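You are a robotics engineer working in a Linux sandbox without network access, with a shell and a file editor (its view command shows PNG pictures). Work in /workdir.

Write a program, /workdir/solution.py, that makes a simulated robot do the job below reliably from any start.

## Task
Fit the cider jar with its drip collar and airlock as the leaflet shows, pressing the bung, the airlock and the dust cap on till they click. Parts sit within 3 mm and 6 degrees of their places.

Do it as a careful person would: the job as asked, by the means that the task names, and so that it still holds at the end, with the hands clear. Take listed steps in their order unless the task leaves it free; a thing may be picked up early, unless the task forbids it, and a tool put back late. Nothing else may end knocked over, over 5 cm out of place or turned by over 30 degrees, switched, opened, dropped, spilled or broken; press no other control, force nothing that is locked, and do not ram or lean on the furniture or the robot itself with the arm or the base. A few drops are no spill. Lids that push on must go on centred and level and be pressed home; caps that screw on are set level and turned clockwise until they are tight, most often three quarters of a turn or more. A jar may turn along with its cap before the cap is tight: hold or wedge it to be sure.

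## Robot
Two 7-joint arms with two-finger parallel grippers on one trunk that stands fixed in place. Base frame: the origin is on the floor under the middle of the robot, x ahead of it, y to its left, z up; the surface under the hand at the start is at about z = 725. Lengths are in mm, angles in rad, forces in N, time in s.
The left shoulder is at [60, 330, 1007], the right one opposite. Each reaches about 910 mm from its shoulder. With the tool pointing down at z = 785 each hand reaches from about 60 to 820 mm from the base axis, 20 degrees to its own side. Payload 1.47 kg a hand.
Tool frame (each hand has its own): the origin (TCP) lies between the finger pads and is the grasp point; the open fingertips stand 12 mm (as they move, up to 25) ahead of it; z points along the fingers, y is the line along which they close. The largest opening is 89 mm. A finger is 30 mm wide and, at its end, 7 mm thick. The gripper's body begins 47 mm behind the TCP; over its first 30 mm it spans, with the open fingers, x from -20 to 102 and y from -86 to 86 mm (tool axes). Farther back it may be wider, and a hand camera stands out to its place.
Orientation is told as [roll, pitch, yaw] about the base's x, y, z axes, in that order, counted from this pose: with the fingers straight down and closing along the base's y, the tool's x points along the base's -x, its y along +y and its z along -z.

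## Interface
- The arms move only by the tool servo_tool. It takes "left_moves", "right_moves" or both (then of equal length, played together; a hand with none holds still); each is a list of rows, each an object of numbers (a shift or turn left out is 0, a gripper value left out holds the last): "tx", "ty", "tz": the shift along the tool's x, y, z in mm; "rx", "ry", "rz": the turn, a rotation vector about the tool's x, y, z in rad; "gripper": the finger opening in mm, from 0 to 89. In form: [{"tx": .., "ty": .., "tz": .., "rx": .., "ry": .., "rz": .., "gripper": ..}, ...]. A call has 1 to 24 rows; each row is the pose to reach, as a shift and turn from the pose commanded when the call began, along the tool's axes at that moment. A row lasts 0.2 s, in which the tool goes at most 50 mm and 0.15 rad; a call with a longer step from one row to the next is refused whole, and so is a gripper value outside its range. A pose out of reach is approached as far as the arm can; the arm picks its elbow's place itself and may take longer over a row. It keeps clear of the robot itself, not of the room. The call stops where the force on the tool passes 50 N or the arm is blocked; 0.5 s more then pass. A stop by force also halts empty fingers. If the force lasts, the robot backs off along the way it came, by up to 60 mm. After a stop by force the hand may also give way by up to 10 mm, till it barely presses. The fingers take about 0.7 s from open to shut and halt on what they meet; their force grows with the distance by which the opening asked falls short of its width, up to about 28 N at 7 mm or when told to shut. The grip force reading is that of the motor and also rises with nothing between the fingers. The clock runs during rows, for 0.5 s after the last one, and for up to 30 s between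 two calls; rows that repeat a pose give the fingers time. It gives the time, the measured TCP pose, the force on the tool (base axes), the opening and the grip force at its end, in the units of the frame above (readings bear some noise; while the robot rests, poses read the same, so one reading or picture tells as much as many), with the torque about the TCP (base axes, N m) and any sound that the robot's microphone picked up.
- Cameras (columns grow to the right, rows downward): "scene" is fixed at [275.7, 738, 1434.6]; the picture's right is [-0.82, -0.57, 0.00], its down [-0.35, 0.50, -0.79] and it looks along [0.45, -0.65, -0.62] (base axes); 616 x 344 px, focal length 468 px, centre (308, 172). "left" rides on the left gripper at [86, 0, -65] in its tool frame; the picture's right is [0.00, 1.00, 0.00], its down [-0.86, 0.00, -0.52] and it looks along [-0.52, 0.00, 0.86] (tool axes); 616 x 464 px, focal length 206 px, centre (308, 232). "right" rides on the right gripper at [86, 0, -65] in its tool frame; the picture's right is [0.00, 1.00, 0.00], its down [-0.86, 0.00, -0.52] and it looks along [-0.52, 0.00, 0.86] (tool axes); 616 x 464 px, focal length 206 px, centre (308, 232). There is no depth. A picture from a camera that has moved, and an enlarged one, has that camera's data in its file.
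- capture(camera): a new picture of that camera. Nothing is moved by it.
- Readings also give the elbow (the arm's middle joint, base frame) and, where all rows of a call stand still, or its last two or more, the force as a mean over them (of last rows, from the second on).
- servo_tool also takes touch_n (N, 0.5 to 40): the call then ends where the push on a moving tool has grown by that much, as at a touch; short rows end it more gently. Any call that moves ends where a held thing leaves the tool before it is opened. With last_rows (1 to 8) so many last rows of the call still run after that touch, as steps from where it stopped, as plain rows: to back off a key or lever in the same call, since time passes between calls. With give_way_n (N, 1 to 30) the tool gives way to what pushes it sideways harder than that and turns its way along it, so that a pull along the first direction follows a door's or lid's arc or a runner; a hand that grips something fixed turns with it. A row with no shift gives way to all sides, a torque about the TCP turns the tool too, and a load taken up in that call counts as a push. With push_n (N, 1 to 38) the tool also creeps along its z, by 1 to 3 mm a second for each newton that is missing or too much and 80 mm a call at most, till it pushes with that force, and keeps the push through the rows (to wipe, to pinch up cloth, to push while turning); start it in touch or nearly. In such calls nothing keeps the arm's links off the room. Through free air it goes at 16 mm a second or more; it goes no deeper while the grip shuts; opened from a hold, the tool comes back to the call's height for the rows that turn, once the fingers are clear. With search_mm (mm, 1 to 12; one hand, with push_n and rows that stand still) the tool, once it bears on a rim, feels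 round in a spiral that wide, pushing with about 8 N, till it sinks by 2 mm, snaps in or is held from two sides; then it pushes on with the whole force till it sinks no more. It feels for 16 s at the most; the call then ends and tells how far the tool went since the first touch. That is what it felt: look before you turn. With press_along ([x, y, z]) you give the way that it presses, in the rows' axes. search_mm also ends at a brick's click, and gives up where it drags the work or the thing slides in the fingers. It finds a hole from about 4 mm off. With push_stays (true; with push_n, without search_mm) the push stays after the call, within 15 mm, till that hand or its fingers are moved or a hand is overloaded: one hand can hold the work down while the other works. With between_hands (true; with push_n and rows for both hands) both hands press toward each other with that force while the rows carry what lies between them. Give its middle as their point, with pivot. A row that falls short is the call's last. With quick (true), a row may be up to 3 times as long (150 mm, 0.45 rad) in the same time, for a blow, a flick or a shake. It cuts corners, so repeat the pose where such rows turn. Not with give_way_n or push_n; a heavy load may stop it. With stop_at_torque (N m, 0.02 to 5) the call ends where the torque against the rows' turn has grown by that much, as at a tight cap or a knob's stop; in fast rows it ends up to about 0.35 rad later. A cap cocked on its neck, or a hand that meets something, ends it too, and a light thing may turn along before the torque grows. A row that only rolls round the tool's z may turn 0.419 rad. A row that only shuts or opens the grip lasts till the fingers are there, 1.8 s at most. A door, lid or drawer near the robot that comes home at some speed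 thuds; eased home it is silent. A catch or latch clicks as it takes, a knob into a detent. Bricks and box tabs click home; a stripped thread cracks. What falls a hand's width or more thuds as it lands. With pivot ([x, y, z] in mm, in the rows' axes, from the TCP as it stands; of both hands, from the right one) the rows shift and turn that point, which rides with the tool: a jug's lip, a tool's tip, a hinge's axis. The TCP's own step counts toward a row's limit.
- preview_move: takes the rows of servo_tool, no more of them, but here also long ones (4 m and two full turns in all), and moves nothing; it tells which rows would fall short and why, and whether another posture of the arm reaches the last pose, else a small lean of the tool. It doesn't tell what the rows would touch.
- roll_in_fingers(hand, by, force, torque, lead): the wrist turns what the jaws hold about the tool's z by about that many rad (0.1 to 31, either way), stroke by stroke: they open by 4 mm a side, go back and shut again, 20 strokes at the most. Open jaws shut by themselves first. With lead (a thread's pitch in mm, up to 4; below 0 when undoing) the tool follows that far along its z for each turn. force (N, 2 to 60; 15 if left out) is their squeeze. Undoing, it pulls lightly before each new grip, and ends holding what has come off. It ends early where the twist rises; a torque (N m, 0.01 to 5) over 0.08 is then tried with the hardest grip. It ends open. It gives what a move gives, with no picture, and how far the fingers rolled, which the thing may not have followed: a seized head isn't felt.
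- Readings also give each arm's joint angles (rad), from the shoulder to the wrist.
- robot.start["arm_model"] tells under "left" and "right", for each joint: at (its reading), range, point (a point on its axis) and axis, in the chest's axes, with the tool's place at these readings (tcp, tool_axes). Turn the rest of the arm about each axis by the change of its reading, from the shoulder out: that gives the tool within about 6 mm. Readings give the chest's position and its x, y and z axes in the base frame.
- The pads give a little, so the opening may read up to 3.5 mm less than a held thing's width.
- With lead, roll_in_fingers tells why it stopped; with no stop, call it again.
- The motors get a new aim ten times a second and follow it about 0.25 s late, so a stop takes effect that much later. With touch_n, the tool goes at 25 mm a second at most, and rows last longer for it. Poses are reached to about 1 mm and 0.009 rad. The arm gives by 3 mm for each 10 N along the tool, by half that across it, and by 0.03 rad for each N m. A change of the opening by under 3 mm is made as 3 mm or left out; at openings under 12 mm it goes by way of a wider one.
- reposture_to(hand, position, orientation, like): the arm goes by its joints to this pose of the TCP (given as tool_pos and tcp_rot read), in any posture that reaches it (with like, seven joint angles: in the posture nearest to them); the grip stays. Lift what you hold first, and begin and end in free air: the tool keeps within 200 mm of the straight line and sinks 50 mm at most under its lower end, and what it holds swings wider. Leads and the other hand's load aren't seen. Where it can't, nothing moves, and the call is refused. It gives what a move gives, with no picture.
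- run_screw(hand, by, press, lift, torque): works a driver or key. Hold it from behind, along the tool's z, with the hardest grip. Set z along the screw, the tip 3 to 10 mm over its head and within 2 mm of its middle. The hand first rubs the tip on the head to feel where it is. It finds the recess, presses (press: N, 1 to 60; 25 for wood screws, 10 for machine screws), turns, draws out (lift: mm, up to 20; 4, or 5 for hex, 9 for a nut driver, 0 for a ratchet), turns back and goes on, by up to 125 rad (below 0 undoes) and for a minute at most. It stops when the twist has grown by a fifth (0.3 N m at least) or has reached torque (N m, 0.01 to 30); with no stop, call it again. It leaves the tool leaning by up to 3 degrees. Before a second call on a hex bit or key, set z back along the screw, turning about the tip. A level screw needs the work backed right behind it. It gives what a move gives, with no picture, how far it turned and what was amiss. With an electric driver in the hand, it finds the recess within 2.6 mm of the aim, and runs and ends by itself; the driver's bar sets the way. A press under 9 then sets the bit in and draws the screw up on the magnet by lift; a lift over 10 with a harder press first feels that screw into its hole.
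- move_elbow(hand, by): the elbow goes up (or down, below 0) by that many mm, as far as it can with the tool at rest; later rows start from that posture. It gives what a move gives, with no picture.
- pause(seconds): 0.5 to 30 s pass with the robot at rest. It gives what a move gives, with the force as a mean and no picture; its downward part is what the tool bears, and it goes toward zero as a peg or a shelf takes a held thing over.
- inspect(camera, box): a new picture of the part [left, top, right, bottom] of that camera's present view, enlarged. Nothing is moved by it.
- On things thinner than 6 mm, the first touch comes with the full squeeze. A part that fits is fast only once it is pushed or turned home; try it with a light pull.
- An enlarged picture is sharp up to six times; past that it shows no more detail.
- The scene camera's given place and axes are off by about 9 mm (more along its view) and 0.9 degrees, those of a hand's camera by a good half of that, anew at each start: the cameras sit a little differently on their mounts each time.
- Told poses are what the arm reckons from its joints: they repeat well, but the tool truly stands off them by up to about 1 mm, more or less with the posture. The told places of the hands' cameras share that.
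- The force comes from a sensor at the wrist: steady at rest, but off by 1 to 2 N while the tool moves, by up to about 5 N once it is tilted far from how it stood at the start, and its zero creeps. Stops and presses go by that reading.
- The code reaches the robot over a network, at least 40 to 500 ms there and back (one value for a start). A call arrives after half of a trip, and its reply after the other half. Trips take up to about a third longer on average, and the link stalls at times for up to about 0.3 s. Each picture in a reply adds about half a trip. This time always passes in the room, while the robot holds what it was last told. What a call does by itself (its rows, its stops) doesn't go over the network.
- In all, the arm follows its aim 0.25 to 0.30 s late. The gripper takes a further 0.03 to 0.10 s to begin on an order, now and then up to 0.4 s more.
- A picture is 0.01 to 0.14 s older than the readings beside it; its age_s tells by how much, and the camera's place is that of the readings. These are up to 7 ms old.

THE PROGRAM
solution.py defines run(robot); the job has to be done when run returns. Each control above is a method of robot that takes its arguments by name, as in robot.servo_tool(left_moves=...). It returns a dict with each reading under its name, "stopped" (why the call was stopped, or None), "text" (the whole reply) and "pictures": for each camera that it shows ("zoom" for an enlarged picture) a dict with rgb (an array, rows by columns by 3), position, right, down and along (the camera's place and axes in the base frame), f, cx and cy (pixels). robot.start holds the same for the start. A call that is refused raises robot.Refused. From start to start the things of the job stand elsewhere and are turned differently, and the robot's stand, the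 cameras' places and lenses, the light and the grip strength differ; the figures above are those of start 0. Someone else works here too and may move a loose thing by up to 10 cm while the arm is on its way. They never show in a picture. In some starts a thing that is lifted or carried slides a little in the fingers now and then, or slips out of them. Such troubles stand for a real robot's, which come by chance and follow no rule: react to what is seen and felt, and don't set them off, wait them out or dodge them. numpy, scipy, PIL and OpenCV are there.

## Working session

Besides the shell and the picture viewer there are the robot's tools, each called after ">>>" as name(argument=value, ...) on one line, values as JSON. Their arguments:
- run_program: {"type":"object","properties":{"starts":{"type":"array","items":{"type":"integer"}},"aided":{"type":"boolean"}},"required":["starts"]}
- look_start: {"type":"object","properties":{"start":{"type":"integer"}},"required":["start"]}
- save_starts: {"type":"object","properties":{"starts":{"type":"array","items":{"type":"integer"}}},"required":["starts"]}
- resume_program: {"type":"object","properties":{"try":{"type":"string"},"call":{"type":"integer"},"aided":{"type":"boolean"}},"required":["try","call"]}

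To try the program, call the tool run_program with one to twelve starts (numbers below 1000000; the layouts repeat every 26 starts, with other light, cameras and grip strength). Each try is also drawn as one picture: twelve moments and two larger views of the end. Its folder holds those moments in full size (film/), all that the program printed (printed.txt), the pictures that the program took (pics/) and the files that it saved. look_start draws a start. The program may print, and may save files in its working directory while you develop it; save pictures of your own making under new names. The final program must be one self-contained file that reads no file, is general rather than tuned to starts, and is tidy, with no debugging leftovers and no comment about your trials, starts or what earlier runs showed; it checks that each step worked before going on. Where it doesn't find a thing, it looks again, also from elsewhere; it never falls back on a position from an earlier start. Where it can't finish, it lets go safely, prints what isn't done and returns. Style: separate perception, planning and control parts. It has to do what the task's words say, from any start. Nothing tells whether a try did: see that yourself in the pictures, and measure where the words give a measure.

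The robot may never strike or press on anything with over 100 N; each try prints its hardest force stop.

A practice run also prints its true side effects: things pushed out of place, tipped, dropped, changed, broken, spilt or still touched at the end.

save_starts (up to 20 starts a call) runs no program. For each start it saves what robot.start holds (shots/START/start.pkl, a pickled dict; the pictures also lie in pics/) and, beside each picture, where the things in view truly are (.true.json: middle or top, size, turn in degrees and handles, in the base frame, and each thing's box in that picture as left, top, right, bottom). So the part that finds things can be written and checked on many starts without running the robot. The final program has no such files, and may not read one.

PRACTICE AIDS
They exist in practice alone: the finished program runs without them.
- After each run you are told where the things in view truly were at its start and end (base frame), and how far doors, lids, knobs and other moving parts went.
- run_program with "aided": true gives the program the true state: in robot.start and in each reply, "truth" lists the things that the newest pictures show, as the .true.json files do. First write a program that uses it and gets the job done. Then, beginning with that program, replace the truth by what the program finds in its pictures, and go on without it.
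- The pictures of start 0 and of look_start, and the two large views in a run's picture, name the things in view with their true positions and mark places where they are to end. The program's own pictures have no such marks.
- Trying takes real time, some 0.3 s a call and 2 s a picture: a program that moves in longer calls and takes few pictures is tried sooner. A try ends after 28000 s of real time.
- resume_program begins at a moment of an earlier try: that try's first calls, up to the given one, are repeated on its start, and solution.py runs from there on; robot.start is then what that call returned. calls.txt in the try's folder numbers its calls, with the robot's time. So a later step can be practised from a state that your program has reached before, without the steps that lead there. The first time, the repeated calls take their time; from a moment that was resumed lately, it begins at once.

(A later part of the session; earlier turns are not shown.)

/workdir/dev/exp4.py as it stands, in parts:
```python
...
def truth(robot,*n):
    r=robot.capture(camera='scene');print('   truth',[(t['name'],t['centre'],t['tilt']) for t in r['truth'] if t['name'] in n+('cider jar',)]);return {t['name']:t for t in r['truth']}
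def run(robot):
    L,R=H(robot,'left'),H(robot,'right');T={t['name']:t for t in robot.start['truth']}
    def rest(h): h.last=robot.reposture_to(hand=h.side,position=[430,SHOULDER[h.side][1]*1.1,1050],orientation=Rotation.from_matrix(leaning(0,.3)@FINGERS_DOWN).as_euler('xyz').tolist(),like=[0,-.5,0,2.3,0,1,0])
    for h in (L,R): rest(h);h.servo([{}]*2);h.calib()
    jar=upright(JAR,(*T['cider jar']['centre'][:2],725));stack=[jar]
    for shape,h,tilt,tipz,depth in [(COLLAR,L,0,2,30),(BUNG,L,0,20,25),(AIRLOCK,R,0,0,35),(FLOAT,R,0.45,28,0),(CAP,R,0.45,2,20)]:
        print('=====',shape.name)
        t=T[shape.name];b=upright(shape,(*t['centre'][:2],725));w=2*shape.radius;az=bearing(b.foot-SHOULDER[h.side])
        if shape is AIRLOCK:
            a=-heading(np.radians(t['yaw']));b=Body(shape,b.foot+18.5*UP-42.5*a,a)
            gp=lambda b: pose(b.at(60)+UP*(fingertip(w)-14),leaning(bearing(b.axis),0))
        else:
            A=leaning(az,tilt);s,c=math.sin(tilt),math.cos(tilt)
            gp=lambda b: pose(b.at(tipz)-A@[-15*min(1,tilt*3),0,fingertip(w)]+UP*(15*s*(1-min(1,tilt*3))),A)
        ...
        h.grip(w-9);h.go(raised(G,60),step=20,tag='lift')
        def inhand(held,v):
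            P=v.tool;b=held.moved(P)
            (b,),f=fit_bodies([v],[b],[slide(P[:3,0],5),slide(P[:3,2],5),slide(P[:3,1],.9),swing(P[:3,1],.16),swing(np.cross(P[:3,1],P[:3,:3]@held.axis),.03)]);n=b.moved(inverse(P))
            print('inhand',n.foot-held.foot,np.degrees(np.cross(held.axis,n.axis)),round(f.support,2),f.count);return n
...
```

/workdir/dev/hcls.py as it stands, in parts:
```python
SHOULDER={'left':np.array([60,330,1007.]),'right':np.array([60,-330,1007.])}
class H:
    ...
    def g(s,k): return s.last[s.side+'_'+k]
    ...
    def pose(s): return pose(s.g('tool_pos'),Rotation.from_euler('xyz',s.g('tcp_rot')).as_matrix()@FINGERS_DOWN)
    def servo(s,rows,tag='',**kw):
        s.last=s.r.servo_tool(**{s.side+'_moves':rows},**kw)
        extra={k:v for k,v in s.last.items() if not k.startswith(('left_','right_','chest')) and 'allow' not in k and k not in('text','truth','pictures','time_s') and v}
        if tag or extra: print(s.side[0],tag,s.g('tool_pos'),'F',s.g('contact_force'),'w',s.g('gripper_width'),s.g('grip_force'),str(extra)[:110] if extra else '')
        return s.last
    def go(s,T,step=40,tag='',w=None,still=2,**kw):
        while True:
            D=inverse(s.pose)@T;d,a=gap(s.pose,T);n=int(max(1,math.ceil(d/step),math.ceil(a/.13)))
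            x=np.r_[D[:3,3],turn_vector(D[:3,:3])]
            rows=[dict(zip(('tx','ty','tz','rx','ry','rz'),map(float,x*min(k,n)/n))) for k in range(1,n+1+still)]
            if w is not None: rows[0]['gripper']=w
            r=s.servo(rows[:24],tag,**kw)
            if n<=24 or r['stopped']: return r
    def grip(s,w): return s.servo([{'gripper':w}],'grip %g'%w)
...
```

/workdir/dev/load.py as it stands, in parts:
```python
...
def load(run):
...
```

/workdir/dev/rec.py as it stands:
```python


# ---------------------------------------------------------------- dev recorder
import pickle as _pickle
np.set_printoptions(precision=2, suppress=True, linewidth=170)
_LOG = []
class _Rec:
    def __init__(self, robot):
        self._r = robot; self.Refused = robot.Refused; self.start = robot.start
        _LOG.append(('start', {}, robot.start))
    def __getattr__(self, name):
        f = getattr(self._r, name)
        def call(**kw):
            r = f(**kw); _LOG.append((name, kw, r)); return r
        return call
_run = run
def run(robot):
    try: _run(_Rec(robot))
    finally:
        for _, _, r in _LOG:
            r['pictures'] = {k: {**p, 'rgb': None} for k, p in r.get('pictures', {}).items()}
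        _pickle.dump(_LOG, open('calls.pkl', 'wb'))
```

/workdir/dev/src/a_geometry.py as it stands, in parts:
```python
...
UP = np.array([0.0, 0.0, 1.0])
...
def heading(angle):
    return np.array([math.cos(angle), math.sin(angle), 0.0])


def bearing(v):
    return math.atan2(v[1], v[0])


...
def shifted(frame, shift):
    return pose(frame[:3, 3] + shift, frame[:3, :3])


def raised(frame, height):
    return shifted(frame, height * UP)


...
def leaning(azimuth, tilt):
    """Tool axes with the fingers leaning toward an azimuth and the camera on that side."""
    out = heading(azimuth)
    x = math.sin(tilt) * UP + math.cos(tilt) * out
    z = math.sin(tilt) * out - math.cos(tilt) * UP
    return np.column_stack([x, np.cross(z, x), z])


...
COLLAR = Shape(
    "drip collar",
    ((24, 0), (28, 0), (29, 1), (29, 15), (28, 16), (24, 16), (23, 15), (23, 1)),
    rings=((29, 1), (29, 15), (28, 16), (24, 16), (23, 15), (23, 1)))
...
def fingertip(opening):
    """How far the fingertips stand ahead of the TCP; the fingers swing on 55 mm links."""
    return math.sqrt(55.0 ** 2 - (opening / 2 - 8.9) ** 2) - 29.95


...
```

>>> run_program(starts=[14], aided=true)

```text
start 14: the program ran to its end; ended at 30 s after 21 calls; force stops 0; side effects: none; picture: runs/010_start14/film.png
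truly, at the start (base frame, mm): cider jar middle [476.0, 131.0, 807.0], turned 151.0 degrees; drip collar middle [481.0, 299.0, 733.0], turned 105.0 degrees; float middle [676.0, 48.0, 745.0], turned -24.0 degrees; bung middle [504.0, 443.0, 742.0], turned 8.0 degrees; airlock middle [553.0, -151.0, 743.0], turned -110.0 degrees; dust cap middle [515.0, -43.0, 732.0], turned 53.0 degrees
truly, at the end (base frame, mm): cider jar middle [476.0, 131.0, 807.0], turned 151.0 degrees; drip collar middle [541.0, 269.0, 733.0], turned 102.0 degrees; float middle [676.0, 48.0, 745.0], turned -24.0 degrees; bung middle [504.0, 443.0, 742.0], turned 8.0 degrees; airlock middle [553.0, -151.0, 743.0], turned -110.0 degrees; dust cap middle [515.0, -43.0, 732.0], turned 53.0 degrees; leaflet middle [802.0, 425.0, 858.0], turned -87.0 degrees
mount [ 2.21 -1.18 -8.76] [-0.    0.46 -0.47] 0.9251221892202456
mount [  3.47   0.99 -10.39] [ 0.01  0.25 -0.23] 0.9021956209943179
===== drip collar
[0.138, 0.093, -0.063, 2.41, 0.007, 0.639, -0.003]
fit [481.87 298.85 733.43] 0.8033298219772597
l down [480.7, 298.7, 748.5] F [0.5, -0.1, 0.2] w 73.9 0.0 
l grip 49 [480.7, 298.8, 748.6] F [0.3, -0.2, 0.3] w 49.3 0.1 
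l lift [481.2, 298.6, 808.2] F [0.4, -0.6, 0.4] w 49.3 0.1 
inhand [5.01 0.16 6.25] [-0.07  6.69  0.  ] 0.06 293
```

```bash
cd /workdir; python3 - <<'E'
s=open('dev/exp4.py').read()
s=s.replace("in [(COLLAR,L,0,2,30),","in [(COLLAR,L,0,2,30),(COLLAR,L,0,2,30),")
s=s.replace("        def inhand(held,v):","        if h.g('gripper_width')<w-6: T.update(truth(robot));h.go(top);continue\n        def inhand(held,v):")
open('dev/exp4.py','w').write(s)
E
cat dev/src/a_geometry.py dev/src/b_fit.py dev/hcls.py dev/exp4.py dev/rec.py > solution.py
```

```text
(no output)
```

>>> run_program(starts=[14], aided=true)

```text
start 14: the program ran to its end; ended at 265 s after 185 calls; force stops 0; side effects: none; picture: runs/011_start14/film.png
truly, at the start (base frame, mm): cider jar middle [476.0, 131.0, 807.0], turned 151.0 degrees; drip collar middle [481.0, 299.0, 733.0], turned 105.0 degrees; float middle [676.0, 48.0, 745.0], turned -24.0 degrees; bung middle [504.0, 443.0, 742.0], turned 8.0 degrees; airlock middle [553.0, -151.0, 743.0], turned -110.0 degrees; dust cap middle [515.0, -43.0, 732.0], turned 53.0 degrees
truly, at the end (base frame, mm): cider jar middle [476.0, 131.0, 807.0], turned 151.0 degrees; drip collar middle [475.0, 131.0, 871.0], turned 83.0 degrees; float middle [475.0, 130.0, 929.0], turned -12.0 degrees; bung middle [476.0, 131.0, 888.0], turned -34.0 degrees; airlock middle [476.0, 131.0, 918.0], turned -134.0 degrees; dust cap middle [476.0, 131.0, 956.0], turned 68.0 degrees; leaflet middle [802.0, 425.0, 858.0], turned -87.0 degrees
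9.8, 784.1] F [0.3, 0.5, -0.6] w 24.8 26.8 
r lift [677.1, 50.8, 843.6] F [0.3, 0.5, -0.7] w 24.8 27.1 
inhand [-0.56 -0.01  0.44] [-0.    0.14 -0.  ] 0.93 126
r above [443.1, 97.4, 1041.0] F [0.3, 0.4, -0.6] w 24.8 27.6 
inhand [ 0.03 -0.02 -0.05] [0.06 0.01 0.03] 0.93 126
target [474.15 131.44 964.5 ] 0.8860620925603858 110 foot [440.53  95.28 982.67]
r above [476.9, 133.9, 1032.8] F [0.3, 0.3, -0.6] w 24.8 27.9 
inhand [-0.19 -0.02  0.01] [-0.01 -0.21 -0.01] 0.92 126
target [474.03 131.52 965.43] 0.7376872759499592 147 foot [473.78 131.63 974.53]
r above [477.3, 133.3, 1028.0] F [0.3, 0.3, -0.6] w 24.8 27.3 
inhand [ 0.09 -0.01 -0.02] [0.   0.06 0.  ] 0.91 126
target [474.03 131.66 966.26] 0.7324802983282633 145 foot [474.27 130.87 969.77]
r touch [477.2, 133.8, 999.5] F [0.4, 0.4, -0.4] w 24.8 27.1 
depth 25.00067364870506
r grip 39 [477.2, 133.8, 999.6] F [0.4, 0.4, -0.4] w 38.7 0.1 
   truth [('cider jar', [476.0, 131.0, 807.0], 0), ('float', [475.0, 130.0, 932.0], 0)]
===== dust cap
[0.431, 0.276, 0.103, 2.356, -0.187, 0.061, 0.143]
fit [513.75 -42.9  732.6 ] 0.8509496116465554
r down [517.5, -41.1, 756.0] F [0.3, 0.4, -0.7] w 60.0 0.1 
r grip 35 [517.4, -41.2, 756.0] F [0.2, 0.3, -0.6] w 43.5 22.1 
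r lift [517.2, -41.0, 816.2] F [0.4, 0.3, -0.8] w 43.5 22.4 
inhand [-0.4   0.02  0.36] [-0.05 -0.14 -0.03] 0.79 162
r above [442.9, 97.2, 1014.4] F [0.4, 0.3, -0.7] w 43.5 22.1 
inhand [-0.04 -0.01  0.04] [-0.04 -0.01 -0.02] 0.79 162
target [473.95 131.51 964.75] 0.8995683730507854 110 foot [439.57  94.59 983.79]
r above [476.9, 134.3, 1005.6] F [0.2, 0.3, -0.6] w 43.5 22.3 
inhand [-0.07 -0.01  0.05] [ 0.05 -0.17  0.02] 0.82 162
target [477.57 133.04 964.25] 0.41679844071750183 145 foot [474.03 131.53 974.45]
r above [477.0, 133.9, 999.7] F [0.2, 0.4, -0.6] w 43.5 22.6 
inhand [ 0.02  0.   -0.02] [-0.04  0.06 -0.02] 0.78 162
target [477.14 134.88 963.32] 0.5335764007199795 138 foot [473.9  131.82 968.64]
r touch [477.2, 134.1, 985.4] F [0.3, 0.3, 0.2] w 43.5 22.4 {'stopped': "stopped in row 8 (right hand): the force on the tool changed by as much as was asked; the command
depth 10.409316738364737
r push [477.2, 134.3, 985.1] F [-0.1, -0.8, 7.8] w 43.5 22.8 
depth 10.7 [-0.1, 0.04, 0.0]
r push [477.3, 134.0, 980.2] F [-0.5, -1.3, 6.0] w 43.5 22.7 {'heard': 'snap, pop'}
depth 15.6 [-0.09, -0.03, -0.03]
r grip 58 [477.3, 134.0, 980.1] F [0.1, 0.2, -0.4] w 57.9 0.0 
   truth [('cider jar', [476.0, 131.0, 807.0], 0), ('dust cap', [476.0, 131.0, 956.0], 0)]
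```

```bash
cd /workdir; sed -n '9,100p' runs/011_start14/printed.txt | cut -c1-170; ls runs/011_start14/fit*|wc -l
```

```text
inhand [-0.14 -0.    0.21] [-0.01  0.02  0.  ] 0.82 356
l above [430.2, 153.0, 933.2] F [0.5, -0.2, 0.0] w 57.6 27.7 
inhand [ 0.09  0.   -0.08] [ 0.01  0.07 -0.  ] 0.76 356
target [476.04 130.77 890.76] 0.8828289568315814 269 foot [430.82 152.59 909.94]
l above [474.8, 131.1, 923.3] F [0.4, -0.1, 0.1] w 57.6 27.6 
inhand [-0.04  0.    0.01] [-0.01 -0.04  0.  ] 0.78 356
target [476.28 130.81 890.72] 0.8735451626440415 129 foot [475.31 130.89 900.18]
l above [475.9, 131.1, 917.5] F [0.2, -0.2, 0.1] w 57.6 27.5 
inhand [ 0.02 -0.01 -0.01] [ 0.04  0.06 -0.  ] 0.77 357
target [476.23 130.81 890.7 ] 0.8106942473107511 120 foot [476.51 130.93 894.06]
l touch [475.4, 131.6, 886.8] F [0.3, -0.4, 1.0] w 57.6 27.7 {'stopped': "stopped in row 13 (left hand): the force on the tool changed by as much as was asked; the comman
depth 27.333645126196302
l grip 72 [475.4, 131.6, 886.8] F [0.5, -0.2, 0.4] w 71.5 0.1 
   truth [('cider jar', [476.0, 131.0, 807.0], 0), ('drip collar', [475.0, 131.0, 871.0], 0)]
===== drip collar
[0.117, 0.094, -0.047, 2.405, 0.014, 0.646, -0.009]
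fit [486.65 293.6  732.52] 0.003727868709606068
l down [486.7, 293.5, 747.5] F [0.5, -0.4, 0.3] w 74.4 0.1 
l grip 49 [486.4, 293.6, 748.2] F [0.2, -0.1, 2.2] w 48.8 0.1 
l lift [485.2, 293.2, 806.9] F [0.3, -0.2, 0.1] w 48.3 0.2 
   truth [('cider jar', [476.0, 131.0, 807.0], 0)]
===== bung
[-0.052, 0.155, -0.197, 2.257, 0.047, 0.735, -0.033]
fit [504.72 443.29 743.06] 0.8888362946613022
l down [503.6, 443.3, 769.9] F [0.3, -0.3, 0.3] w 53.6 0.0 
l grip 28.3 [503.8, 443.3, 770.3] F [0.3, -0.1, 0.5] w 33.9 15.4 
l lift [504.6, 443.1, 830.2] F [0.7, -0.3, -0.1] w 33.9 15.5 
inhand [-6.16 -0.04  5.1 ] [-0.14 -2.89 -0.  ] 0.63 140
l above [434.3, 150.3, 959.6] F [0.3, -0.4, 0.2] w 33.9 15.7 
inhand [ 0.35  1.8  -0.99] [-3.03  0.75 -0.15] 0.59 141
target [476.13 130.83 890.78] 0.8827747256040291 269 foot [430.97 150.42 911.08]
l above [478.2, 128.5, 948.9] F [0.2, 0.0, -0.1] w 36.5 28.3 
inhand [ 5.62  0.47 -4.4 ] [-0.56  1.75 -0.12] 0.78 144
target [476.16 131.   890.6 ] 0.9090373622868886 178 foot [480.35 127.84 905.19]
l above [474.9, 130.1, 937.8] F [0.1, -0.4, 0.1] w 36.5 27.7 
inhand [-0.02  0.02  0.04] [-0.07  0.07 -0.  ] 0.79 156
target [476.29 130.83 890.82] 0.8926063569678778 174 foot [475.95 130.54 894.09]
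l touch [475.2, 130.2, 920.7] F [0.4, 0.1, 0.7] w 36.5 28.1 {'stopped': "stopped in row 8 (left hand): the force on the tool changed by as much as was asked; the commande
depth 13.828541471950984
l push [475.4, 130.1, 920.6] F [-2.2, 1.4, 7.7] w 36.5 28.3 
depth 13.9 [0.05, 0.15, 0.0]
l push [475.6, 130.1, 920.5] F [-4.9, 2.7, 13.1] w 36.5 28.6 
depth 14.0 [0.07, 0.11, -0.01]
l push [475.6, 130.2, 920.4] F [-5.4, 2.0, 15.8] w 36.5 27.6 
depth 14.1 [0.08, 0.13, -0.01]
l push [476.1, 130.2, 920.3] F [-5.6, 3.3, 18.7] w 36.8 27.5 
depth 14.2 [0.15, 0.11, -0.01]
l push [476.0, 130.2, 918.9] F [-8.5, 5.1, 23.0] w 36.5 28.6 {'heard': 'snap'}
depth 15.6 [0.14, 0.07, 0.02]
l grip 51.3 [475.4, 130.5, 918.9] F [0.3, 0.3, 0.5] w 51.2 0.1 
   truth [('cider jar', [476.0, 131.0, 807.0], 0), ('bung', [476.0, 131.0, 892.0], 0)]
===== airlock
[0.304, 0.401, 0.073, 1.95, -0.033, 0.796, -0.833]
fit [ 552.52 -150.79  743.56] 0.7419551851453174
r down [559.9, -134.6, 755.5] F [0.2, 0.3, -0.1] w 53.1 0.0 
r grip 28 [560.0, -134.6, 754.6] F [0.2, 0.2, -0.1] w 36.8 27.3 
r lift [558.9, -134.5, 814.8] F [0.0, 0.3, -0.6] w 36.8 27.7 
inhand [-0.1  -0.08 -0.31] [-0.    0.17  0.09] 0.73 197
r above [469.2, 122.9, 989.5] F [0.1, 0.2, -1.4] w 36.5 27.9 
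inhand [0.12 0.05 0.33] [-0.    0.24 -0.07] 0.8 164
target [474.16 131.51 909.43] 0.7609395644847451 190 foot [475.6  130.31 928.96]
r above [468.6, 124.5, 979.7] F [0.1, 0.2, -1.4] w 36.5 27.6 
inhand [-0.19  0.02 -0.15] [-0.   -0.21 -0.02] 0.8 196
target [473.83 131.26 910.06] 0.5621216833890688 250 foot [474.2  131.42 918.96]
r above [468.0, 123.7, 974.2] F [0.2, 0.1, -1.4] w 36.5 27.4 
inhand [-0.03  0.   -0.03] [-0.   -0.04 -0.02] 0.8 196
target [474.04 131.63 909.34] 0.5406170863915215 270 foot [474.03 131.19 913.41]
r touch [468.5, 124.3, 955.9] F [1.4, 1.2, -1.6] w 36.5 27.1 {'stopped': "stopped in row 9 (right hand): the force on the tool changed by as much as was asked; the comman
depth 14.326251950515257
r push [468.3, 124.0, 941.6] F [2.7, 1.9, -0.4] w 36.5 27.4 
depth 28.6 [0.23, -0.27, -0.02]
r push [468.2, 124.1, 941.1] F [-1.0, -1.9, 12.2] w 36.5 27.3 
depth 29.1 [0.05, -0.13, -0.01]
r push [468.3, 124.3, 939.8] F [-0.2, -0.5, 14.4] w 36.5 27.7 {'heard': 'snap'}
depth 30.4 [0.02, -0.07, 0.0]
r grip 51 [468.2, 124.4, 939.6] F [0.1, 0.2, -1.1] w 51.2 0.1 
   truth [('cider jar', [476.0, 131.0, 807.0], 0), ('airlock', [476.0, 131.0, 922.0], 0)]
===== float
[0.387, 0.731, 0.201, 1.515, -0.26, 0.463, 0.166]
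fit [674.78  48.78 745.93] 0.915579461950552
r down [678.0, 49.8, 783.8] F [0.3, 0.4, -0.5] w 41.3 0.0 
r grip 16 [678.0, 49.8, 784.1] F [0.3, 0.5, -0.6] w 24.8 26.8 
r lift [677.1, 50.8, 843.6] F [0.3, 0.5, -0.7] w 24.8 27.1 
inhand [-0.56 -0.01  0.44] [-0.    0.14 -0.  ] 0.93 126
r above [443.1, 97.4, 1041.0] F [0.3, 0.4, -0.6] w 24.8 27.6 
inhand [ 0.03 -0.02 -0.05] [0.06 0.01 0.03] 0.93 126
target [474.15 131.44 964.5 ] 0.8860620925603858 110 foot [440.53  95.28 982.67]
r above [476.9, 133.9, 1032.8] F [0.3, 0.3, -0.6] w 24.8 27.9 
inhand [-0.19 -0.02  0.01] [-0.01 -0.21 -0.01] 0.92 126
target [474.03 131.52 965.43] 0.7376872759499592 147 foot [473.78 131.63 974.53]
r above [477.3, 133.3, 1028.0] F [0.3, 0.3, -0.6] w 24.8 27.3 
inhand [ 0.09 -0.01 -0.02] [0.   0.06 0.  ] 0.91 126
31
```

View /workdir/runs/011_start14/film.png

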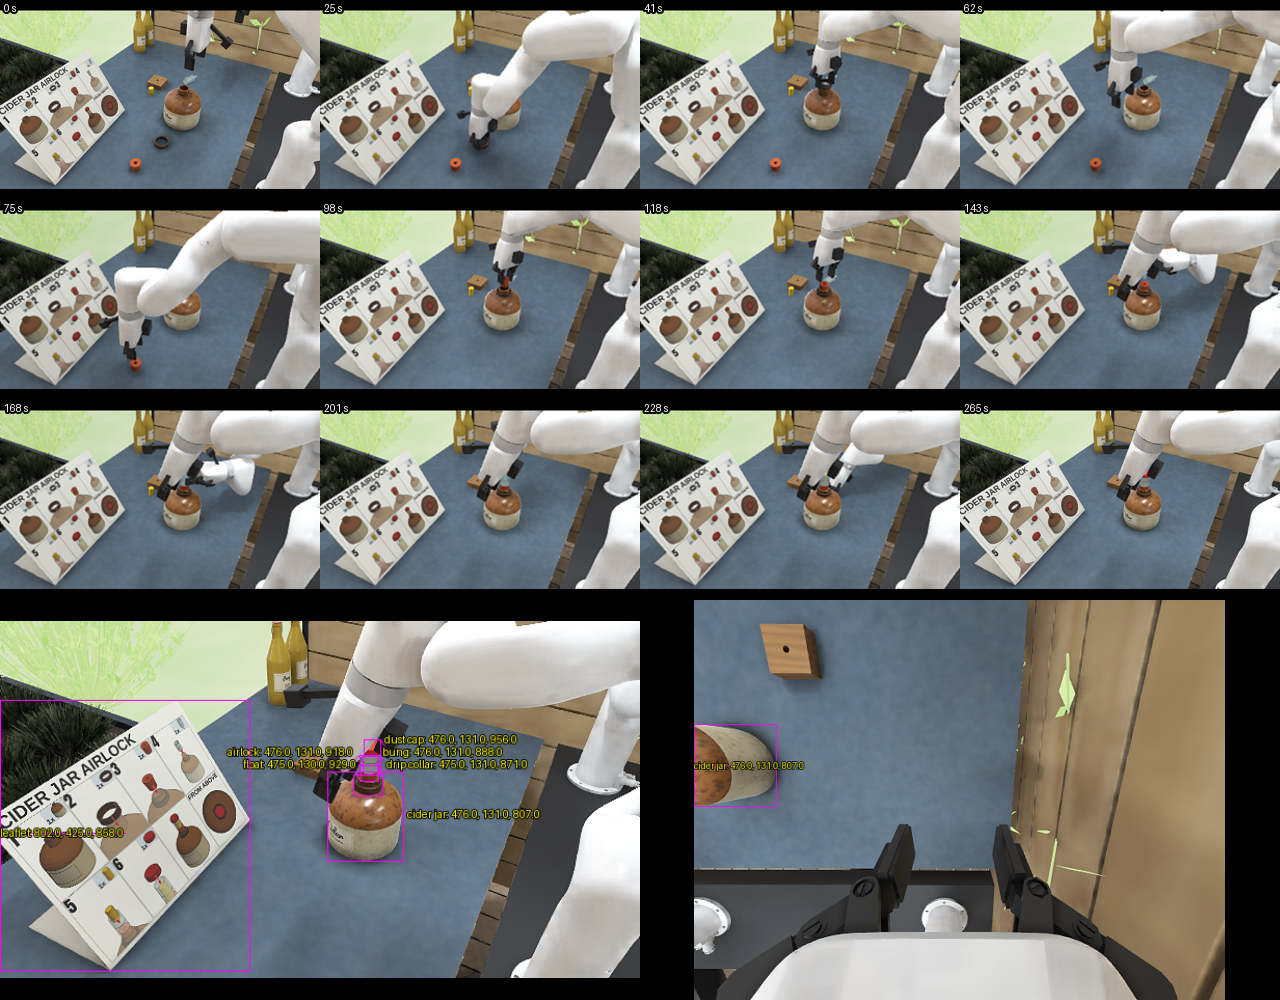

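```bash
cd /workdir; cat > dev/show.py <<'E'
import sys,pickle,glob,numpy as np
d=glob.glob(f'/workdir/runs/{sys.argv[1]}_*')[0];L=pickle.load(open(d+'/calls.pkl','rb'))
for i in range(int(sys.argv[2]),min(int(sys.argv[3])+1,len(L))):
    n,kw,r=L[i];s='left' if 'left_moves' in kw or kw.get('hand')=='left' else 'right'
    if s+'_tool_pos' not in r: print(i,n);continue
    print(i,n[:5],s[0],{k:v for k,v in kw.items() if k in('push_n','touch_n','search_mm')} or '',r['time_s'],r[s+'_tool_pos'],r[s+'_tcp_rot'],'F',r[s+'_contact_force'],r[s+'_wrist_torque'],r[s+'_gripper_width'],r.get('heard') or '',(r['stopped'] or '')[:60])
E
python3 dev/show.py 011 172 185; python3 -c "
import pickle;L=pickle.load(open('runs/011_start14/calls.pkl','rb'));print(L[179][2]['text'][-700:])"
```

```text
172 servo r  247.5 [476.1, 133.6, 1000.5] [-0.003, 0.458, -2.309] F [0.2, 0.3, -0.4] [-0.03, 0.01, 0.0] 43.5  
173 servo r  248.8 [477.0, 133.9, 999.7] [-0.003, 0.458, -2.309] F [0.2, 0.4, -0.6] [-0.03, 0.0, -0.01] 43.5  
174 inspect
175 servo r  250.9 [477.0, 134.0, 999.6] [0.003, 0.447, -2.308] F [0.2, 0.3, -0.6] [-0.02, -0.01, -0.01] 43.5  
176 servo r  252.3 [477.3, 134.0, 1000.6] [-0.004, 0.457, -2.3] F [0.3, 0.4, -0.6] [-0.03, 0.01, 0.0] 43.5  
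177 servo r {'touch_n': 3} 254.6 [477.2, 134.1, 985.4] [-0.002, 0.457, -2.309] F [0.3, 0.3, 0.2] [-0.04, 0.0, 0.0] 43.5  stopped in row 8 (right hand): the force on the tool changed
178 servo r {'push_n': 8} 256.1 [477.2, 134.3, 985.1] [-0.002, 0.464, -2.309] F [-0.1, -0.8, 7.8] [-0.1, 0.04, 0.0] 43.5  
179 servo r {'push_n': 12} 257.6 [477.3, 134.0, 980.2] [0.0, 0.461, -2.309] F [-0.5, -1.3, 6.0] [-0.09, -0.03, -0.03] 43.5 snap, pop 
180 servo r  259.6 [477.3, 134.0, 980.1] [0.0, 0.461, -2.31] F [0.1, 0.2, -0.4] [-0.02, -0.01, 0.0] 57.9  
181 servo r  261.4 [476.7, 133.5, 1024.1] [-0.004, 0.454, -2.302] F [0.3, 0.2, -0.5] [-0.01, 0.01, 0.0] 57.9  
182 capture
183 inspect
184 servo r  263.2 [477.0, 133.5, 1054.3] [-0.004, 0.454, -2.302] F [0.2, 0.2, -0.4] [-0.01, 0.01, 0.0] 57.9  
185 repos r  265.0 [429.7, -363.6, 1050.3] [-0.003, 0.307, 3.14] F [0.4, 0.2, -0.4] [-0.04, 0.02, -0.01] 57.9  

left_gripper_width: 51.2
left_grip_force: 0.0
left_joint angles: [-0.023, -0.607, -0.061, 2.438, -0.019, 1.011, -0.07]
left_elbow: [-64.0, 330.1, 1278.1]
right_tool_pos: [477.3, 134.0, 980.2]
right_tcp_rot: [0.0, 0.461, -2.309]
right_contact_force: [-0.5, -1.3, 6.0]
right_mean force: [-0.78, -1.61, 7.86]
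right_wrist_torque: [-0.09, -0.03, -0.03]
right_gripper_width: 43.5
right_grip_force: 22.7
right_joint angles: [0.511, 0.23, 0.347, 1.906, -0.145, 0.562, 0.105]
right_elbow: [151.1, -258.0, 1281.1]
right joints allow a turn about the tool's z of: [3.142, -3.665]
chest position: [-0.2, 0.0, 1006.9]
chest axes: [[1.0, 0.0, 0.0002], [0.0, 1.0, 0.0001], [-0.0002, -0.0001, 1.0]]
heard: snap, pop
```

```bash
cd /workdir; cat > dev/exp5.py <<'E'
def truth(robot):
    r=robot.capture(camera='scene');print('   truth',[(t['name'][:4],t['centre'],t['tilt']) for t in r['truth']])
def run(robot):
    h=H(robot,'right');h.servo([{}]);P=h.pose;az=bearing(np.array([476,131,0])-SHOULDER['right'])
    h.grip(58);h.go(raised(P,40));truth(robot)
    h.grip(10)
    c=np.array([474.0,131.5,968])+np.array([.8,.8,0])
    G=pose(c+UP*(fingertip(10)+6),leaning(az,0));h.go(G);h.go(G)
    h.go(raised(G,-15),step=2,touch_n=2,tag='touch')
    for k in range(16):
        r=h.servo([{'tz':1.}]*3,'step')
        if h.g('contact_force')[2]>36: break
    h.go(raised(h.pose,30));truth(robot)
E
cat dev/src/a_geometry.py dev/src/b_fit.py dev/hcls.py dev/exp5.py dev/rec.py > solution.py
```

```text
(no output)
```

>>> resume_program(try="011_start14", call=177, aided=true)

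```text
start 14: the program ran to its end; ended at 286 s after 26 calls; force stops 0; side effects: none; picture: runs/012_start14/film.png
truly, at the start (base frame, mm): cider jar middle [476.0, 131.0, 807.0], turned 151.0 degrees; drip collar middle [481.0, 299.0, 733.0], turned 105.0 degrees; float middle [676.0, 48.0, 745.0], turned -24.0 degrees; bung middle [504.0, 443.0, 742.0], turned 8.0 degrees; airlock middle [553.0, -151.0, 743.0], turned -110.0 degrees; dust cap middle [515.0, -43.0, 732.0], turned 53.0 degrees
truly, at the end (base frame, mm): cider jar middle [476.0, 131.0, 807.0], turned 151.0 degrees; drip collar middle [475.0, 131.0, 871.0], turned 83.0 degrees; float middle [475.0, 132.0, 929.0], turned -15.0 degrees; bung middle [476.0, 131.0, 888.0], turned -34.0 degrees; airlock middle [476.0, 131.0, 918.0], turned -134.0 degrees; dust cap middle [476.0, 131.0, 956.0], turned 68.0 degrees; airlock holder middle [690.0, -40.0, 739.0], turned -90.0 degrees; leaflet middle [802.0, 425.0, 858.0], turned -87.0 degrees
r grip 58 [477.2, 133.9, 985.1] F [0.2, 0.3, -0.3] w 57.9 0.1 
   truth [('cide', [476.0, 131.0, 807.0], 0), ('drip', [475.0, 131.0, 871.0], 0), ('floa', [475.0, 132.0, 932.0], 0), ('bung', [476.0, 131.0, 892.0], 0), ('airl', [476.0, 131.0, 922.0], 0), ('dust', [476.0, 131.0, 961.0], 0), ('airl', [690.0, -40.0, 739.0], 0), ('leaf', [802.0, 425.0, 858.0], 0)]
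r grip 10 [476.8, 133.5, 1025.1] F [0.2, 0.2, -0.5] w 9.9 0.0 
r touch [474.7, 132.7, 994.4] F [0.2, 0.2, 0.4] w 9.9 0.1 {'stopped': "stopped in row 4 (right hand): the force on the tool changed by as much as was asked; the command
r step [475.0, 132.4, 994.3] F [0.0, 0.3, 1.9] w 9.9 0.0 
r step [475.0, 132.5, 994.2] F [-0.2, -0.1, 3.6] w 9.9 0.0 
r step [475.0, 132.6, 994.1] F [-0.7, -0.7, 4.8] w 9.9 0.1 
r step [475.0, 132.7, 994.1] F [-1.2, -1.1, 6.0] w 9.9 0.0 
r step [474.9, 132.8, 994.0] F [-1.4, -1.6, 7.1] w 9.9 0.1 
r step [475.0, 132.7, 994.0] F [-1.9, -1.0, 8.3] w 9.9 0.0 
r step [475.0, 132.9, 993.9] F [-2.0, -2.1, 9.7] w 9.9 0.1 
r step [475.0, 132.9, 993.9] F [-1.9, -2.0, 9.8] w 9.9 0.0 
r step [474.8, 132.9, 993.8] F [-2.3, -1.8, 10.9] w 9.9 0.1 
r step [475.2, 133.1, 989.2] F [-0.9, 0.3, 7.5] w 9.9 0.0 {'heard': 'snap, pop'}
r step [474.9, 133.1, 989.1] F [0.0, 0.0, 8.3] w 9.9 0.1 {'heard': 'snap'}
r step [475.1, 133.1, 989.1] F [-1.4, -0.2, 9.9] w 9.9 0.1 
r step [475.0, 133.3, 989.0] F [-1.7, -1.9, 11.5] w 9.9 0.1 
r step [475.0, 133.0, 989.0] F [-0.8, -0.2, 12.1] w 9.9 0.1 
r step [475.1, 133.2, 989.0] F [-2.4, -1.4, 13.8] w 9.9 0.1 
r step [475.1, 133.1, 989.0] F [-1.5, -0.9, 14.6] w 9.9 0.1 
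   truth [('cide', [476.0, 131.0, 807.0], 0), ('drip', [475.0, 131.0, 871.0], 0), ('floa', [475.0, 132.0, 929.0], 0), ('bung', [476.0, 131.0, 888.0], 0), ('airl', [476.0, 131.0, 918.0], 0), ('dust', [476.0, 131.0, 956.0], 0), ('airl', [690.0, -40.0, 739.0], 0), ('leaf', [802.0, 425.0, 858.0], 0)]
```

```bash
cd /workdir; cat > dev/exp5.py <<'E'
def truth(robot):
    r=robot.capture(camera='scene');print('   truth',[(t['name'][:4],t['centre'][2],t['tilt']) for t in r['truth']])
def run(robot):
    h=H(robot,'right');h.servo([{}]);P=h.pose;az=bearing(np.array([476,131,0])-SHOULDER['right'])
    h.go(raised(P,40));h.go(shifted(h.pose,(0,-170,0)));h.go(raised(h.pose,-(1025-757)),step=10,touch_n=3);h.grip(58);h.go(raised(h.pose,270))
    h.grip(28)
    c=np.array([474.0,131.5,965])+np.array([.8,.8,0])
    G=pose(c+UP*(fingertip(28)+6),leaning(az,0));h.go(raised(G,30));h.go(G);h.go(G);truth(robot)
    h.go(raised(G,-15),step=2,touch_n=2,tag='touch')
    for k in range(20):
        r=h.servo([{'tz':2.}]*3,'step')
        if h.g('contact_force')[2]>42: break
    h.go(raised(h.pose,30));truth(robot)
E
cat dev/src/a_geometry.py dev/src/b_fit.py dev/hcls.py dev/exp5.py dev/rec.py > solution.py
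```

```text
(no output)
```

>>> resume_program(try="011_start14", call=177, aided=true)

```text
start 14: the program ran to its end; ended at 312 s after 35 calls; force stops 0; side effects: none; picture: runs/013_start14/film.png
truly, at the start (base frame, mm): cider jar middle [476.0, 131.0, 807.0], turned 151.0 degrees; drip collar middle [481.0, 299.0, 733.0], turned 105.0 degrees; float middle [676.0, 48.0, 745.0], turned -24.0 degrees; bung middle [504.0, 443.0, 742.0], turned 8.0 degrees; airlock middle [553.0, -151.0, 743.0], turned -110.0 degrees; dust cap middle [515.0, -43.0, 732.0], turned 53.0 degrees
truly, at the end (base frame, mm): cider jar middle [476.0, 131.0, 807.0], turned 151.0 degrees; drip collar middle [476.0, 131.0, 871.0], turned 83.0 degrees; float middle [475.0, 132.0, 932.0], turned -14.0 degrees; bung middle [476.0, 131.0, 892.0], turned -34.0 degrees; airlock middle [476.0, 131.0, 922.0], turned -134.0 degrees; dust cap middle [475.0, -40.0, 732.0], turned 68.0 degrees; airlock holder middle [690.0, -40.0, 739.0], turned -90.0 degrees; leaflet middle [802.0, 425.0, 858.0], turned -87.0 degrees
r grip 58 [476.6, -37.1, 756.6] F [0.2, 0.2, -0.5] w 57.9 0.1 
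r grip 28 [476.2, -37.2, 1027.0] F [0.1, 0.3, -0.4] w 28.0 0.0 
   truth [('cide', 807.0, 0), ('drip', 871.0, 0), ('floa', 932.0, 0), ('bung', 892.0, 0), ('airl', 922.0, 0), ('dust', 732.0, 0), ('airl', 739.0, 0), ('leaf', 858.0, 0)]
r touch [475.2, 132.0, 990.1] F [0.2, 0.3, 0.4] w 28.0 0.0 {'stopped': "stopped in row 6 (right hand): the force on the tool changed by as much as was asked; the command
r step [475.2, 132.1, 990.1] F [-0.1, -0.1, 2.8] w 28.0 0.2 
r step [475.3, 132.1, 990.0] F [-0.7, -1.0, 5.3] w 28.0 0.1 
r step [475.3, 132.2, 990.0] F [-1.3, -1.8, 7.7] w 28.0 0.3 
r step [475.3, 132.2, 990.0] F [-2.3, -2.9, 10.4] w 28.5 0.5 
r step [475.1, 132.2, 989.9] F [-1.5, -2.5, 12.5] w 28.5 1.0 
r step [475.2, 132.3, 989.9] F [-3.7, -4.6, 15.3] w 28.8 1.6 
r step [475.1, 132.4, 989.8] F [-2.9, -4.3, 17.7] w 28.8 2.1 
r step [475.0, 132.5, 989.8] F [-3.5, -5.1, 20.3] w 29.1 2.7 
r step [475.2, 133.1, 990.0] F [-4.1, -4.6, 22.4] w 27.5 3.0 
r step [475.3, 133.1, 989.9] F [-4.5, -5.1, 25.0] w 27.5 3.4 
r step [475.3, 133.1, 989.9] F [-5.1, -5.9, 27.6] w 28.0 3.8 
r step [476.6, 133.3, 990.3] F [-0.5, -0.2, 1.9] w 24.3 0.0 {'stopped': 'stopped in row 3 (right hand): the held thing left the tool; the commanded pose is now the measur
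r step [476.8, 134.1, 990.3] F [-1.0, -1.0, 5.4] w 28.0 0.1 
r step [476.8, 133.8, 990.3] F [-0.4, 0.4, 7.5] w 28.0 0.0 
r step [476.8, 134.1, 990.2] F [-1.8, -1.8, 9.2] w 28.0 0.4 
r step [476.8, 134.2, 990.2] F [-2.9, -3.2, 12.9] w 28.5 0.8 
r step [476.8, 134.0, 990.1] F [-1.4, -1.3, 14.0] w 28.5 1.0 
r step [476.8, 134.1, 990.1] F [-2.2, -2.3, 17.8] w 28.8 2.4 
r step [476.9, 134.4, 990.2] F [-2.3, -2.6, 20.5] w 27.2 2.5 
r step [476.9, 134.4, 990.1] F [-3.0, -3.3, 22.9] w 27.2 2.4 
r  [476.7, 133.9, 1002.1] F [0.1, 0.2, -0.4] w 29.1 0.0 {'stopped': 'stopped in row 3 (right hand): the held thing left the tool; the commanded pose is now the measur
   truth [('cide', 807.0, 0), ('drip', 871.0, 0), ('floa', 932.0, 0), ('bung', 892.0, 0), ('airl', 922.0, 0), ('dust', 732.0, 0), ('airl', 739.0, 0), ('leaf', 858.0, 0)]
```

```bash
cd /workdir; python3 dev/show.py 011 84 100 | cut -c1-150; cat > dev/exp5.py <<'E'
def truth(robot):
    r=robot.capture(camera='scene');print('   truth',[(t['name'][:4],t['centre'][2],t['tilt']) for t in r['truth']])
def run(robot):
    h=H(robot,'left');h.servo([{}]);P=h.pose;az=bearing(np.array([476,131,0])-SHOULDER['left'])
    h.grip(52);h.go(raised(P,40));h.grip(0)
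    c=np.array([475.7,131,909])
    G=pose(c+UP*(fingertip(0)+6),leaning(az,0));h.go(G);h.go(G);truth(robot)
    h.go(raised(G,-15),step=2,touch_n=2,tag='touch')
    for k in range(20):
        r=h.servo([{'tz':3.}]*3,'step')
        if h.g('contact_force')[2]>46 or r['stopped']: break
    h.go(raised(h.pose,30));truth(robot)
E
cat dev/src/a_geometry.py dev/src/b_fit.py dev/hcls.py dev/exp5.py dev/rec.py > solution.py
```

```text
84 capture
85 inspect
86 servo l  119.8 [475.5, 130.4, 986.2] [-0.071, 0.007, 2.695] F [0.2, -0.2, 0.1] [0.04, 0.02, 0.01] 51.2  
87 repos l  122.2 [431.2, 361.8, 1049.9] [-0.004, 0.298, -3.14] F [0.2, -0.4, 0.0] [0.07, 0.01, 0.02] 51.2  
88 servo r  125.3 [559.2, -134.3, 960.2] [0.003, -0.002, -1.922] F [0.2, 0.1, -0.2] [-0.02, 0.03, 0.0] 53.1  
89 servo r  127.2 [558.9, -134.3, 823.7] [-0.007, 0.002, -1.915] F [0.1, 0.2, -0.2] [-0.04, 0.01, 0.0] 53.1  
90 inspect
91 servo r  129.8 [559.9, -134.6, 755.5] [0.002, 0.0, -1.932] F [0.2, 0.3, -0.1] [-0.05, 0.04, 0.0] 53.1  
92 servo r  131.7 [560.0, -134.6, 754.6] [0.002, 0.0, -1.932] F [0.2, 0.2, -0.1] [-0.04, 0.04, 0.0] 36.8  
93 servo r  133.6 [558.9, -134.5, 814.8] [0.004, 0.002, -1.923] F [0.0, 0.3, -0.6] [-0.04, 0.0, 0.0] 36.8  
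94 inspect
95 servo r  136.0 [559.5, -134.2, 960.8] [-0.003, 0.0, -1.922] F [0.0, 0.2, -0.4] [-0.03, 0.01, -0.01] 36.8  
96 servo r  137.3 [559.7, -134.5, 994.0] [-0.003, 0.002, -1.922] F [0.1, 0.3, -0.6] [-0.04, 0.02, -0.01] 36.8  
97 servo r  139.9 [408.9, 56.4, 1013.9] [-0.002, 0.304, -2.3] F [0.2, 0.1, -0.7] [0.01, 0.02, 0.0] 36.8  
98 servo r  143.0 [470.3, 123.3, 993.4] [0.126, 1.564, -2.18] F [-0.1, 0.1, -1.4] [0.14, -0.11, -0.02] 36.5  
99 servo r  144.3 [470.0, 124.1, 989.8] [1.235, 1.569, -1.07] F [0.1, 0.2, -1.3] [0.13, -0.1, -0.02] 36.5  
100 servo r  145.7 [469.2, 122.9, 989.5] [1.264, 1.567, -1.043] F [0.1, 0.2, -1.4] [0.14, -0.11, -0.01] 36.5  
```

>>> resume_program(try="011_start14", call=82, aided=true)

```text
start 14: the program ran to its end; ended at 139 s after 19 calls; force stops 1, the hardest at 50 N; side effects: none; picture: runs/014_start14/film.png
truly, at the start (base frame, mm): cider jar middle [476.0, 131.0, 807.0], turned 151.0 degrees; drip collar middle [481.0, 299.0, 733.0], turned 105.0 degrees; float middle [676.0, 48.0, 745.0], turned -24.0 degrees; bung middle [504.0, 443.0, 742.0], turned 8.0 degrees; airlock middle [553.0, -151.0, 743.0], turned -110.0 degrees; dust cap middle [515.0, -43.0, 732.0], turned 53.0 degrees
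truly, at the end (base frame, mm): cider jar middle [476.0, 131.0, 807.0], turned 151.0 degrees; drip collar middle [476.0, 131.0, 871.0], turned 83.0 degrees; float middle [676.0, 48.0, 745.0], turned -24.0 degrees; bung middle [476.0, 131.0, 892.0], turned -34.0 degrees; airlock middle [553.0, -151.0, 743.0], turned -110.0 degrees; dust cap middle [515.0, -43.0, 732.0], turned 53.0 degrees; airlock holder middle [690.0, -40.0, 739.0], turned -90.0 degrees
l grip 52 [475.4, 130.4, 919.0] F [0.2, -0.1, 0.3] w 51.2 0.0 
l grip 0 [475.7, 130.2, 946.1] F [0.3, -0.2, 0.3] w 0.0 20.0 
   truth [('cide', 807.0, 0), ('drip', 871.0, 0), ('floa', 745.0, 0), ('bung', 892.0, 0), ('airl', 743.0, 90), ('dust', 732.0, 0), ('airl', 739.0, 0)]
l touch [476.1, 130.6, 933.4] F [0.1, 0.2, 0.8] w 0.0 20.4 {'stopped': "stopped in row 5 (left hand): the force on the tool changed by as much as was asked; the commande
l step [476.1, 130.5, 933.4] F [-1.9, 1.0, 5.8] w 0.0 20.5 
l step [476.1, 130.3, 933.4] F [-3.9, 2.1, 11.3] w 0.0 21.9 
l step [476.1, 130.1, 933.4] F [-5.0, 1.6, 15.8] w 0.0 22.5 
l step [476.1, 130.1, 933.5] F [-7.5, 2.9, 21.1] w 0.0 22.2 
l step [476.2, 129.9, 933.5] F [-9.7, 3.9, 26.1] w 0.0 21.8 
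l step [476.3, 129.7, 933.5] F [-12.0, 4.9, 31.2] w 0.0 21.9 
l step [476.3, 129.3, 933.6] F [-14.3, 6.4, 36.9] w 0.0 21.8 
l step [476.3, 129.1, 933.6] F [-15.1, 6.0, 41.4] w 0.0 22.2 
l step [476.3, 129.2, 933.6] F [-2.4, 0.4, 4.4] w 0.0 20.8 {'stopped': 'stopped in row 3 (left hand): the force on the tool passed its limit at 50 N (the readings are fr
l  [477.0, 129.1, 962.7] F [0.2, -0.1, 0.3] w 0.0 20.6 {'stops so far': '1, the hardest at 50 N'}
   truth [('cide', 807.0, 0), ('drip', 871.0, 0), ('floa', 745.0, 0), ('bung', 892.0, 0), ('airl', 743.0, 90), ('dust', 732.0, 0), ('airl', 739.0, 0)]
```

```bash
cd /workdir; cat > dev/exp5.py <<'E'
def truth(robot):
    r=robot.capture(camera='scene');print('   truth',[(t['name'][:4],t['centre'][2],t['tilt']) for t in r['truth']])
def run(robot):
    h=H(robot,'right');h.servo([{}]);P=h.pose;az=bearing(np.array([476,131,0])-SHOULDER['right'])
    h.grip(58);h.go(raised(P,40));h.grip(0)
    c=np.array([474.0,131.5,968])+np.array([.8,.8,0])
    G=pose(c+UP*(15+6)-heading(az)*16,leaning(az,np.pi/2));h.go(raised(G,40));h.go(G);h.go(G);print(h.g('joint angles'))
    h.go(raised(G,-15),step=2,touch_n=2,tag='touch')
    for k in range(20):
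        r=h.servo([{'tx':-1.5}]*3,'step')
        if h.g('contact_force')[2]>20 or r.get('heard'): break
    h.go(raised(h.pose,30));truth(robot)
E
cat dev/src/a_geometry.py dev/src/b_fit.py dev/hcls.py dev/exp5.py dev/rec.py > solution.py
```

```text
(no output)
```

>>> resume_program(try="011_start14", call=177, aided=true)

```text
start 14: the program ran to its end; ended at 275 s after 16 calls; force stops 0; side effects: none; picture: runs/015_start14/film.png
truly, at the start (base frame, mm): cider jar middle [476.0, 131.0, 807.0], turned 151.0 degrees; drip collar middle [481.0, 299.0, 733.0], turned 105.0 degrees; float middle [676.0, 48.0, 745.0], turned -24.0 degrees; bung middle [504.0, 443.0, 742.0], turned 8.0 degrees; airlock middle [553.0, -151.0, 743.0], turned -110.0 degrees; dust cap middle [515.0, -43.0, 732.0], turned 53.0 degrees
truly, at the end (base frame, mm): cider jar middle [476.0, 131.0, 807.0], turned 151.0 degrees; drip collar middle [475.0, 131.0, 871.0], turned 83.0 degrees; float middle [475.0, 132.0, 932.0], turned -14.0 degrees; bung middle [476.0, 131.0, 892.0], turned -33.0 degrees; airlock middle [476.0, 131.0, 922.0], turned -133.0 degrees; dust cap middle [476.0, 131.0, 960.0], turned 69.0 degrees; airlock holder middle [690.0, -40.0, 739.0], turned -90.0 degrees; leaflet middle [802.0, 425.0, 858.0], turned -87.0 degrees
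r grip 58 [477.2, 133.9, 985.1] F [0.2, 0.3, -0.2] w 57.9 0.1 
r grip 0 [476.8, 133.7, 1025.0] F [0.2, 0.2, -0.4] w 0.0 22.6 
[1.197, 0.607, -0.412, 2.335, 0.012, -1.328, 0.227]
r touch [464.6, 120.3, 984.1] F [0.0, 0.2, -0.1] w 0.0 21.2 {'stopped': "stopped in row 6 (right hand): the force on the tool changed by as much as was asked; the command
r step [464.6, 120.3, 984.0] F [-0.2, 0.0, 1.5] w 0.0 21.7 
r step [464.5, 120.2, 983.8] F [-0.3, 0.0, 4.0] w 0.0 21.6 
r step [464.6, 120.2, 983.7] F [-0.6, -0.3, 5.3] w 0.0 22.1 
r step [464.5, 120.0, 983.3] F [-1.1, -0.8, 7.6] w 0.0 21.6 
r step [464.4, 119.9, 983.1] F [-1.1, -0.7, 9.1] w 0.0 22.5 
r step [464.5, 120.1, 982.7] F [-1.7, -1.1, 10.6] w 0.0 21.4 {'heard': 'snap'}
   truth [('cide', 807.0, 0), ('drip', 871.0, 0), ('floa', 932.0, 0), ('bung', 892.0, 0), ('airl', 922.0, 0), ('dust', 960.0, 0), ('airl', 739.0, 0), ('leaf', 858.0, 0)]
```

```bash
cd /workdir; cat > dev/exp5.py <<'E'
def truth(robot):
    r=robot.capture(camera='scene');print('   truth',[(t['name'][:4],t['centre'][2],t['tilt']) for t in r['truth']][:6])
def run(robot):
    h=H(robot,'right');h.servo([{}]);P=h.pose;az=bearing(np.array([476,131,0])-SHOULDER['right'])
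    d=dict(zip(('tx','ty','tz'),map(float,-1.5*h.pose[2,:3])))
    for k in range(20):
        r=h.servo([d]*3,'step')
        if h.g('contact_force')[2]>20 or r.get('heard'): break
    truth(robot)
    d=dict(zip(('tx','ty','tz'),map(float,2.5*h.pose[2,:3])))
    for k in range(14):
        r=h.servo([d]*3,'pull')
        if h.g('contact_force')[2]<-30 or r.get('heard'): break
    truth(robot)
E
cat dev/src/a_geometry.py dev/src/b_fit.py dev/hcls.py dev/exp5.py dev/rec.py > solution.py
```

```text
(no output)
```

>>> resume_program(try="011_start14", call=177, aided=true)

```text
start 14: the program ran to its end; ended at 275 s after 17 calls; force stops 0; side effects: cj cap is still touched; picture: runs/016_start14/film.png
truly, at the start (base frame, mm): cider jar middle [476.0, 131.0, 807.0], turned 151.0 degrees; drip collar middle [481.0, 299.0, 733.0], turned 105.0 degrees; float middle [676.0, 48.0, 745.0], turned -24.0 degrees; bung middle [504.0, 443.0, 742.0], turned 8.0 degrees; airlock middle [553.0, -151.0, 743.0], turned -110.0 degrees; dust cap middle [515.0, -43.0, 732.0], turned 53.0 degrees
truly, at the end (base frame, mm): cider jar middle [476.0, 131.0, 807.0], turned 151.0 degrees; drip collar middle [475.0, 131.0, 871.0], turned 83.0 degrees; float middle [475.0, 132.0, 940.0], turned -14.0 degrees; bung middle [475.0, 130.0, 900.0], turned -34.0 degrees; airlock middle [475.0, 131.0, 929.0], turned -134.0 degrees; dust cap middle [475.0, 131.0, 968.0], turned 68.0 degrees; airlock holder middle [690.0, -40.0, 739.0], turned -90.0 degrees; leaflet middle [802.0, 425.0, 858.0], turned -87.0 degrees
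r step [477.1, 133.8, 985.0] F [0.3, 0.1, 1.9] w 43.5 27.6 
r step [477.2, 133.9, 984.9] F [-0.1, -0.3, 4.4] w 43.5 27.4 
r step [477.2, 133.9, 984.9] F [-0.3, -0.6, 5.5] w 43.5 27.5 
r step [477.0, 133.8, 984.8] F [0.3, -0.4, 7.6] w 43.5 27.6 
r step [477.2, 134.1, 984.7] F [-1.0, -1.6, 8.9] w 43.5 27.9 
r step [477.1, 134.0, 984.6] F [-0.3, -1.3, 9.8] w 43.5 28.4 
r step [476.9, 133.6, 983.9] F [-1.2, -2.6, 11.5] w 43.5 27.7 {'heard': 'snap'}
   truth [('cide', 807.0, 0), ('drip', 871.0, 0), ('floa', 932.0, 0), ('bung', 892.0, 0), ('airl', 922.0, 0), ('dust', 960.0, 0)]
r pull [477.0, 133.6, 983.9] F [-1.6, -2.3, 9.1] w 43.5 28.3 
r pull [477.1, 133.6, 983.9] F [-0.7, -0.9, 5.7] w 43.5 27.3 
r pull [477.1, 133.7, 984.0] F [0.0, -0.1, 3.3] w 43.5 27.4 
r pull [477.0, 133.7, 984.0] F [0.1, 0.2, -2.8] w 43.5 27.5 
r pull [477.1, 133.8, 984.0] F [-0.3, -0.1, -10.1] w 43.5 27.4 
r pull [477.1, 133.8, 984.0] F [0.2, 0.2, -14.1] w 43.5 28.1 
r pull [476.7, 133.9, 991.9] F [1.2, 1.2, -0.3] w 43.5 27.4 {'heard': 'pop'}
   truth [('cide', 807.0, 0), ('drip', 871.0, 0), ('floa', 940.0, 1), ('bung', 900.0, 1), ('airl', 929.0, 1), ('dust', 968.0, 1)]
```

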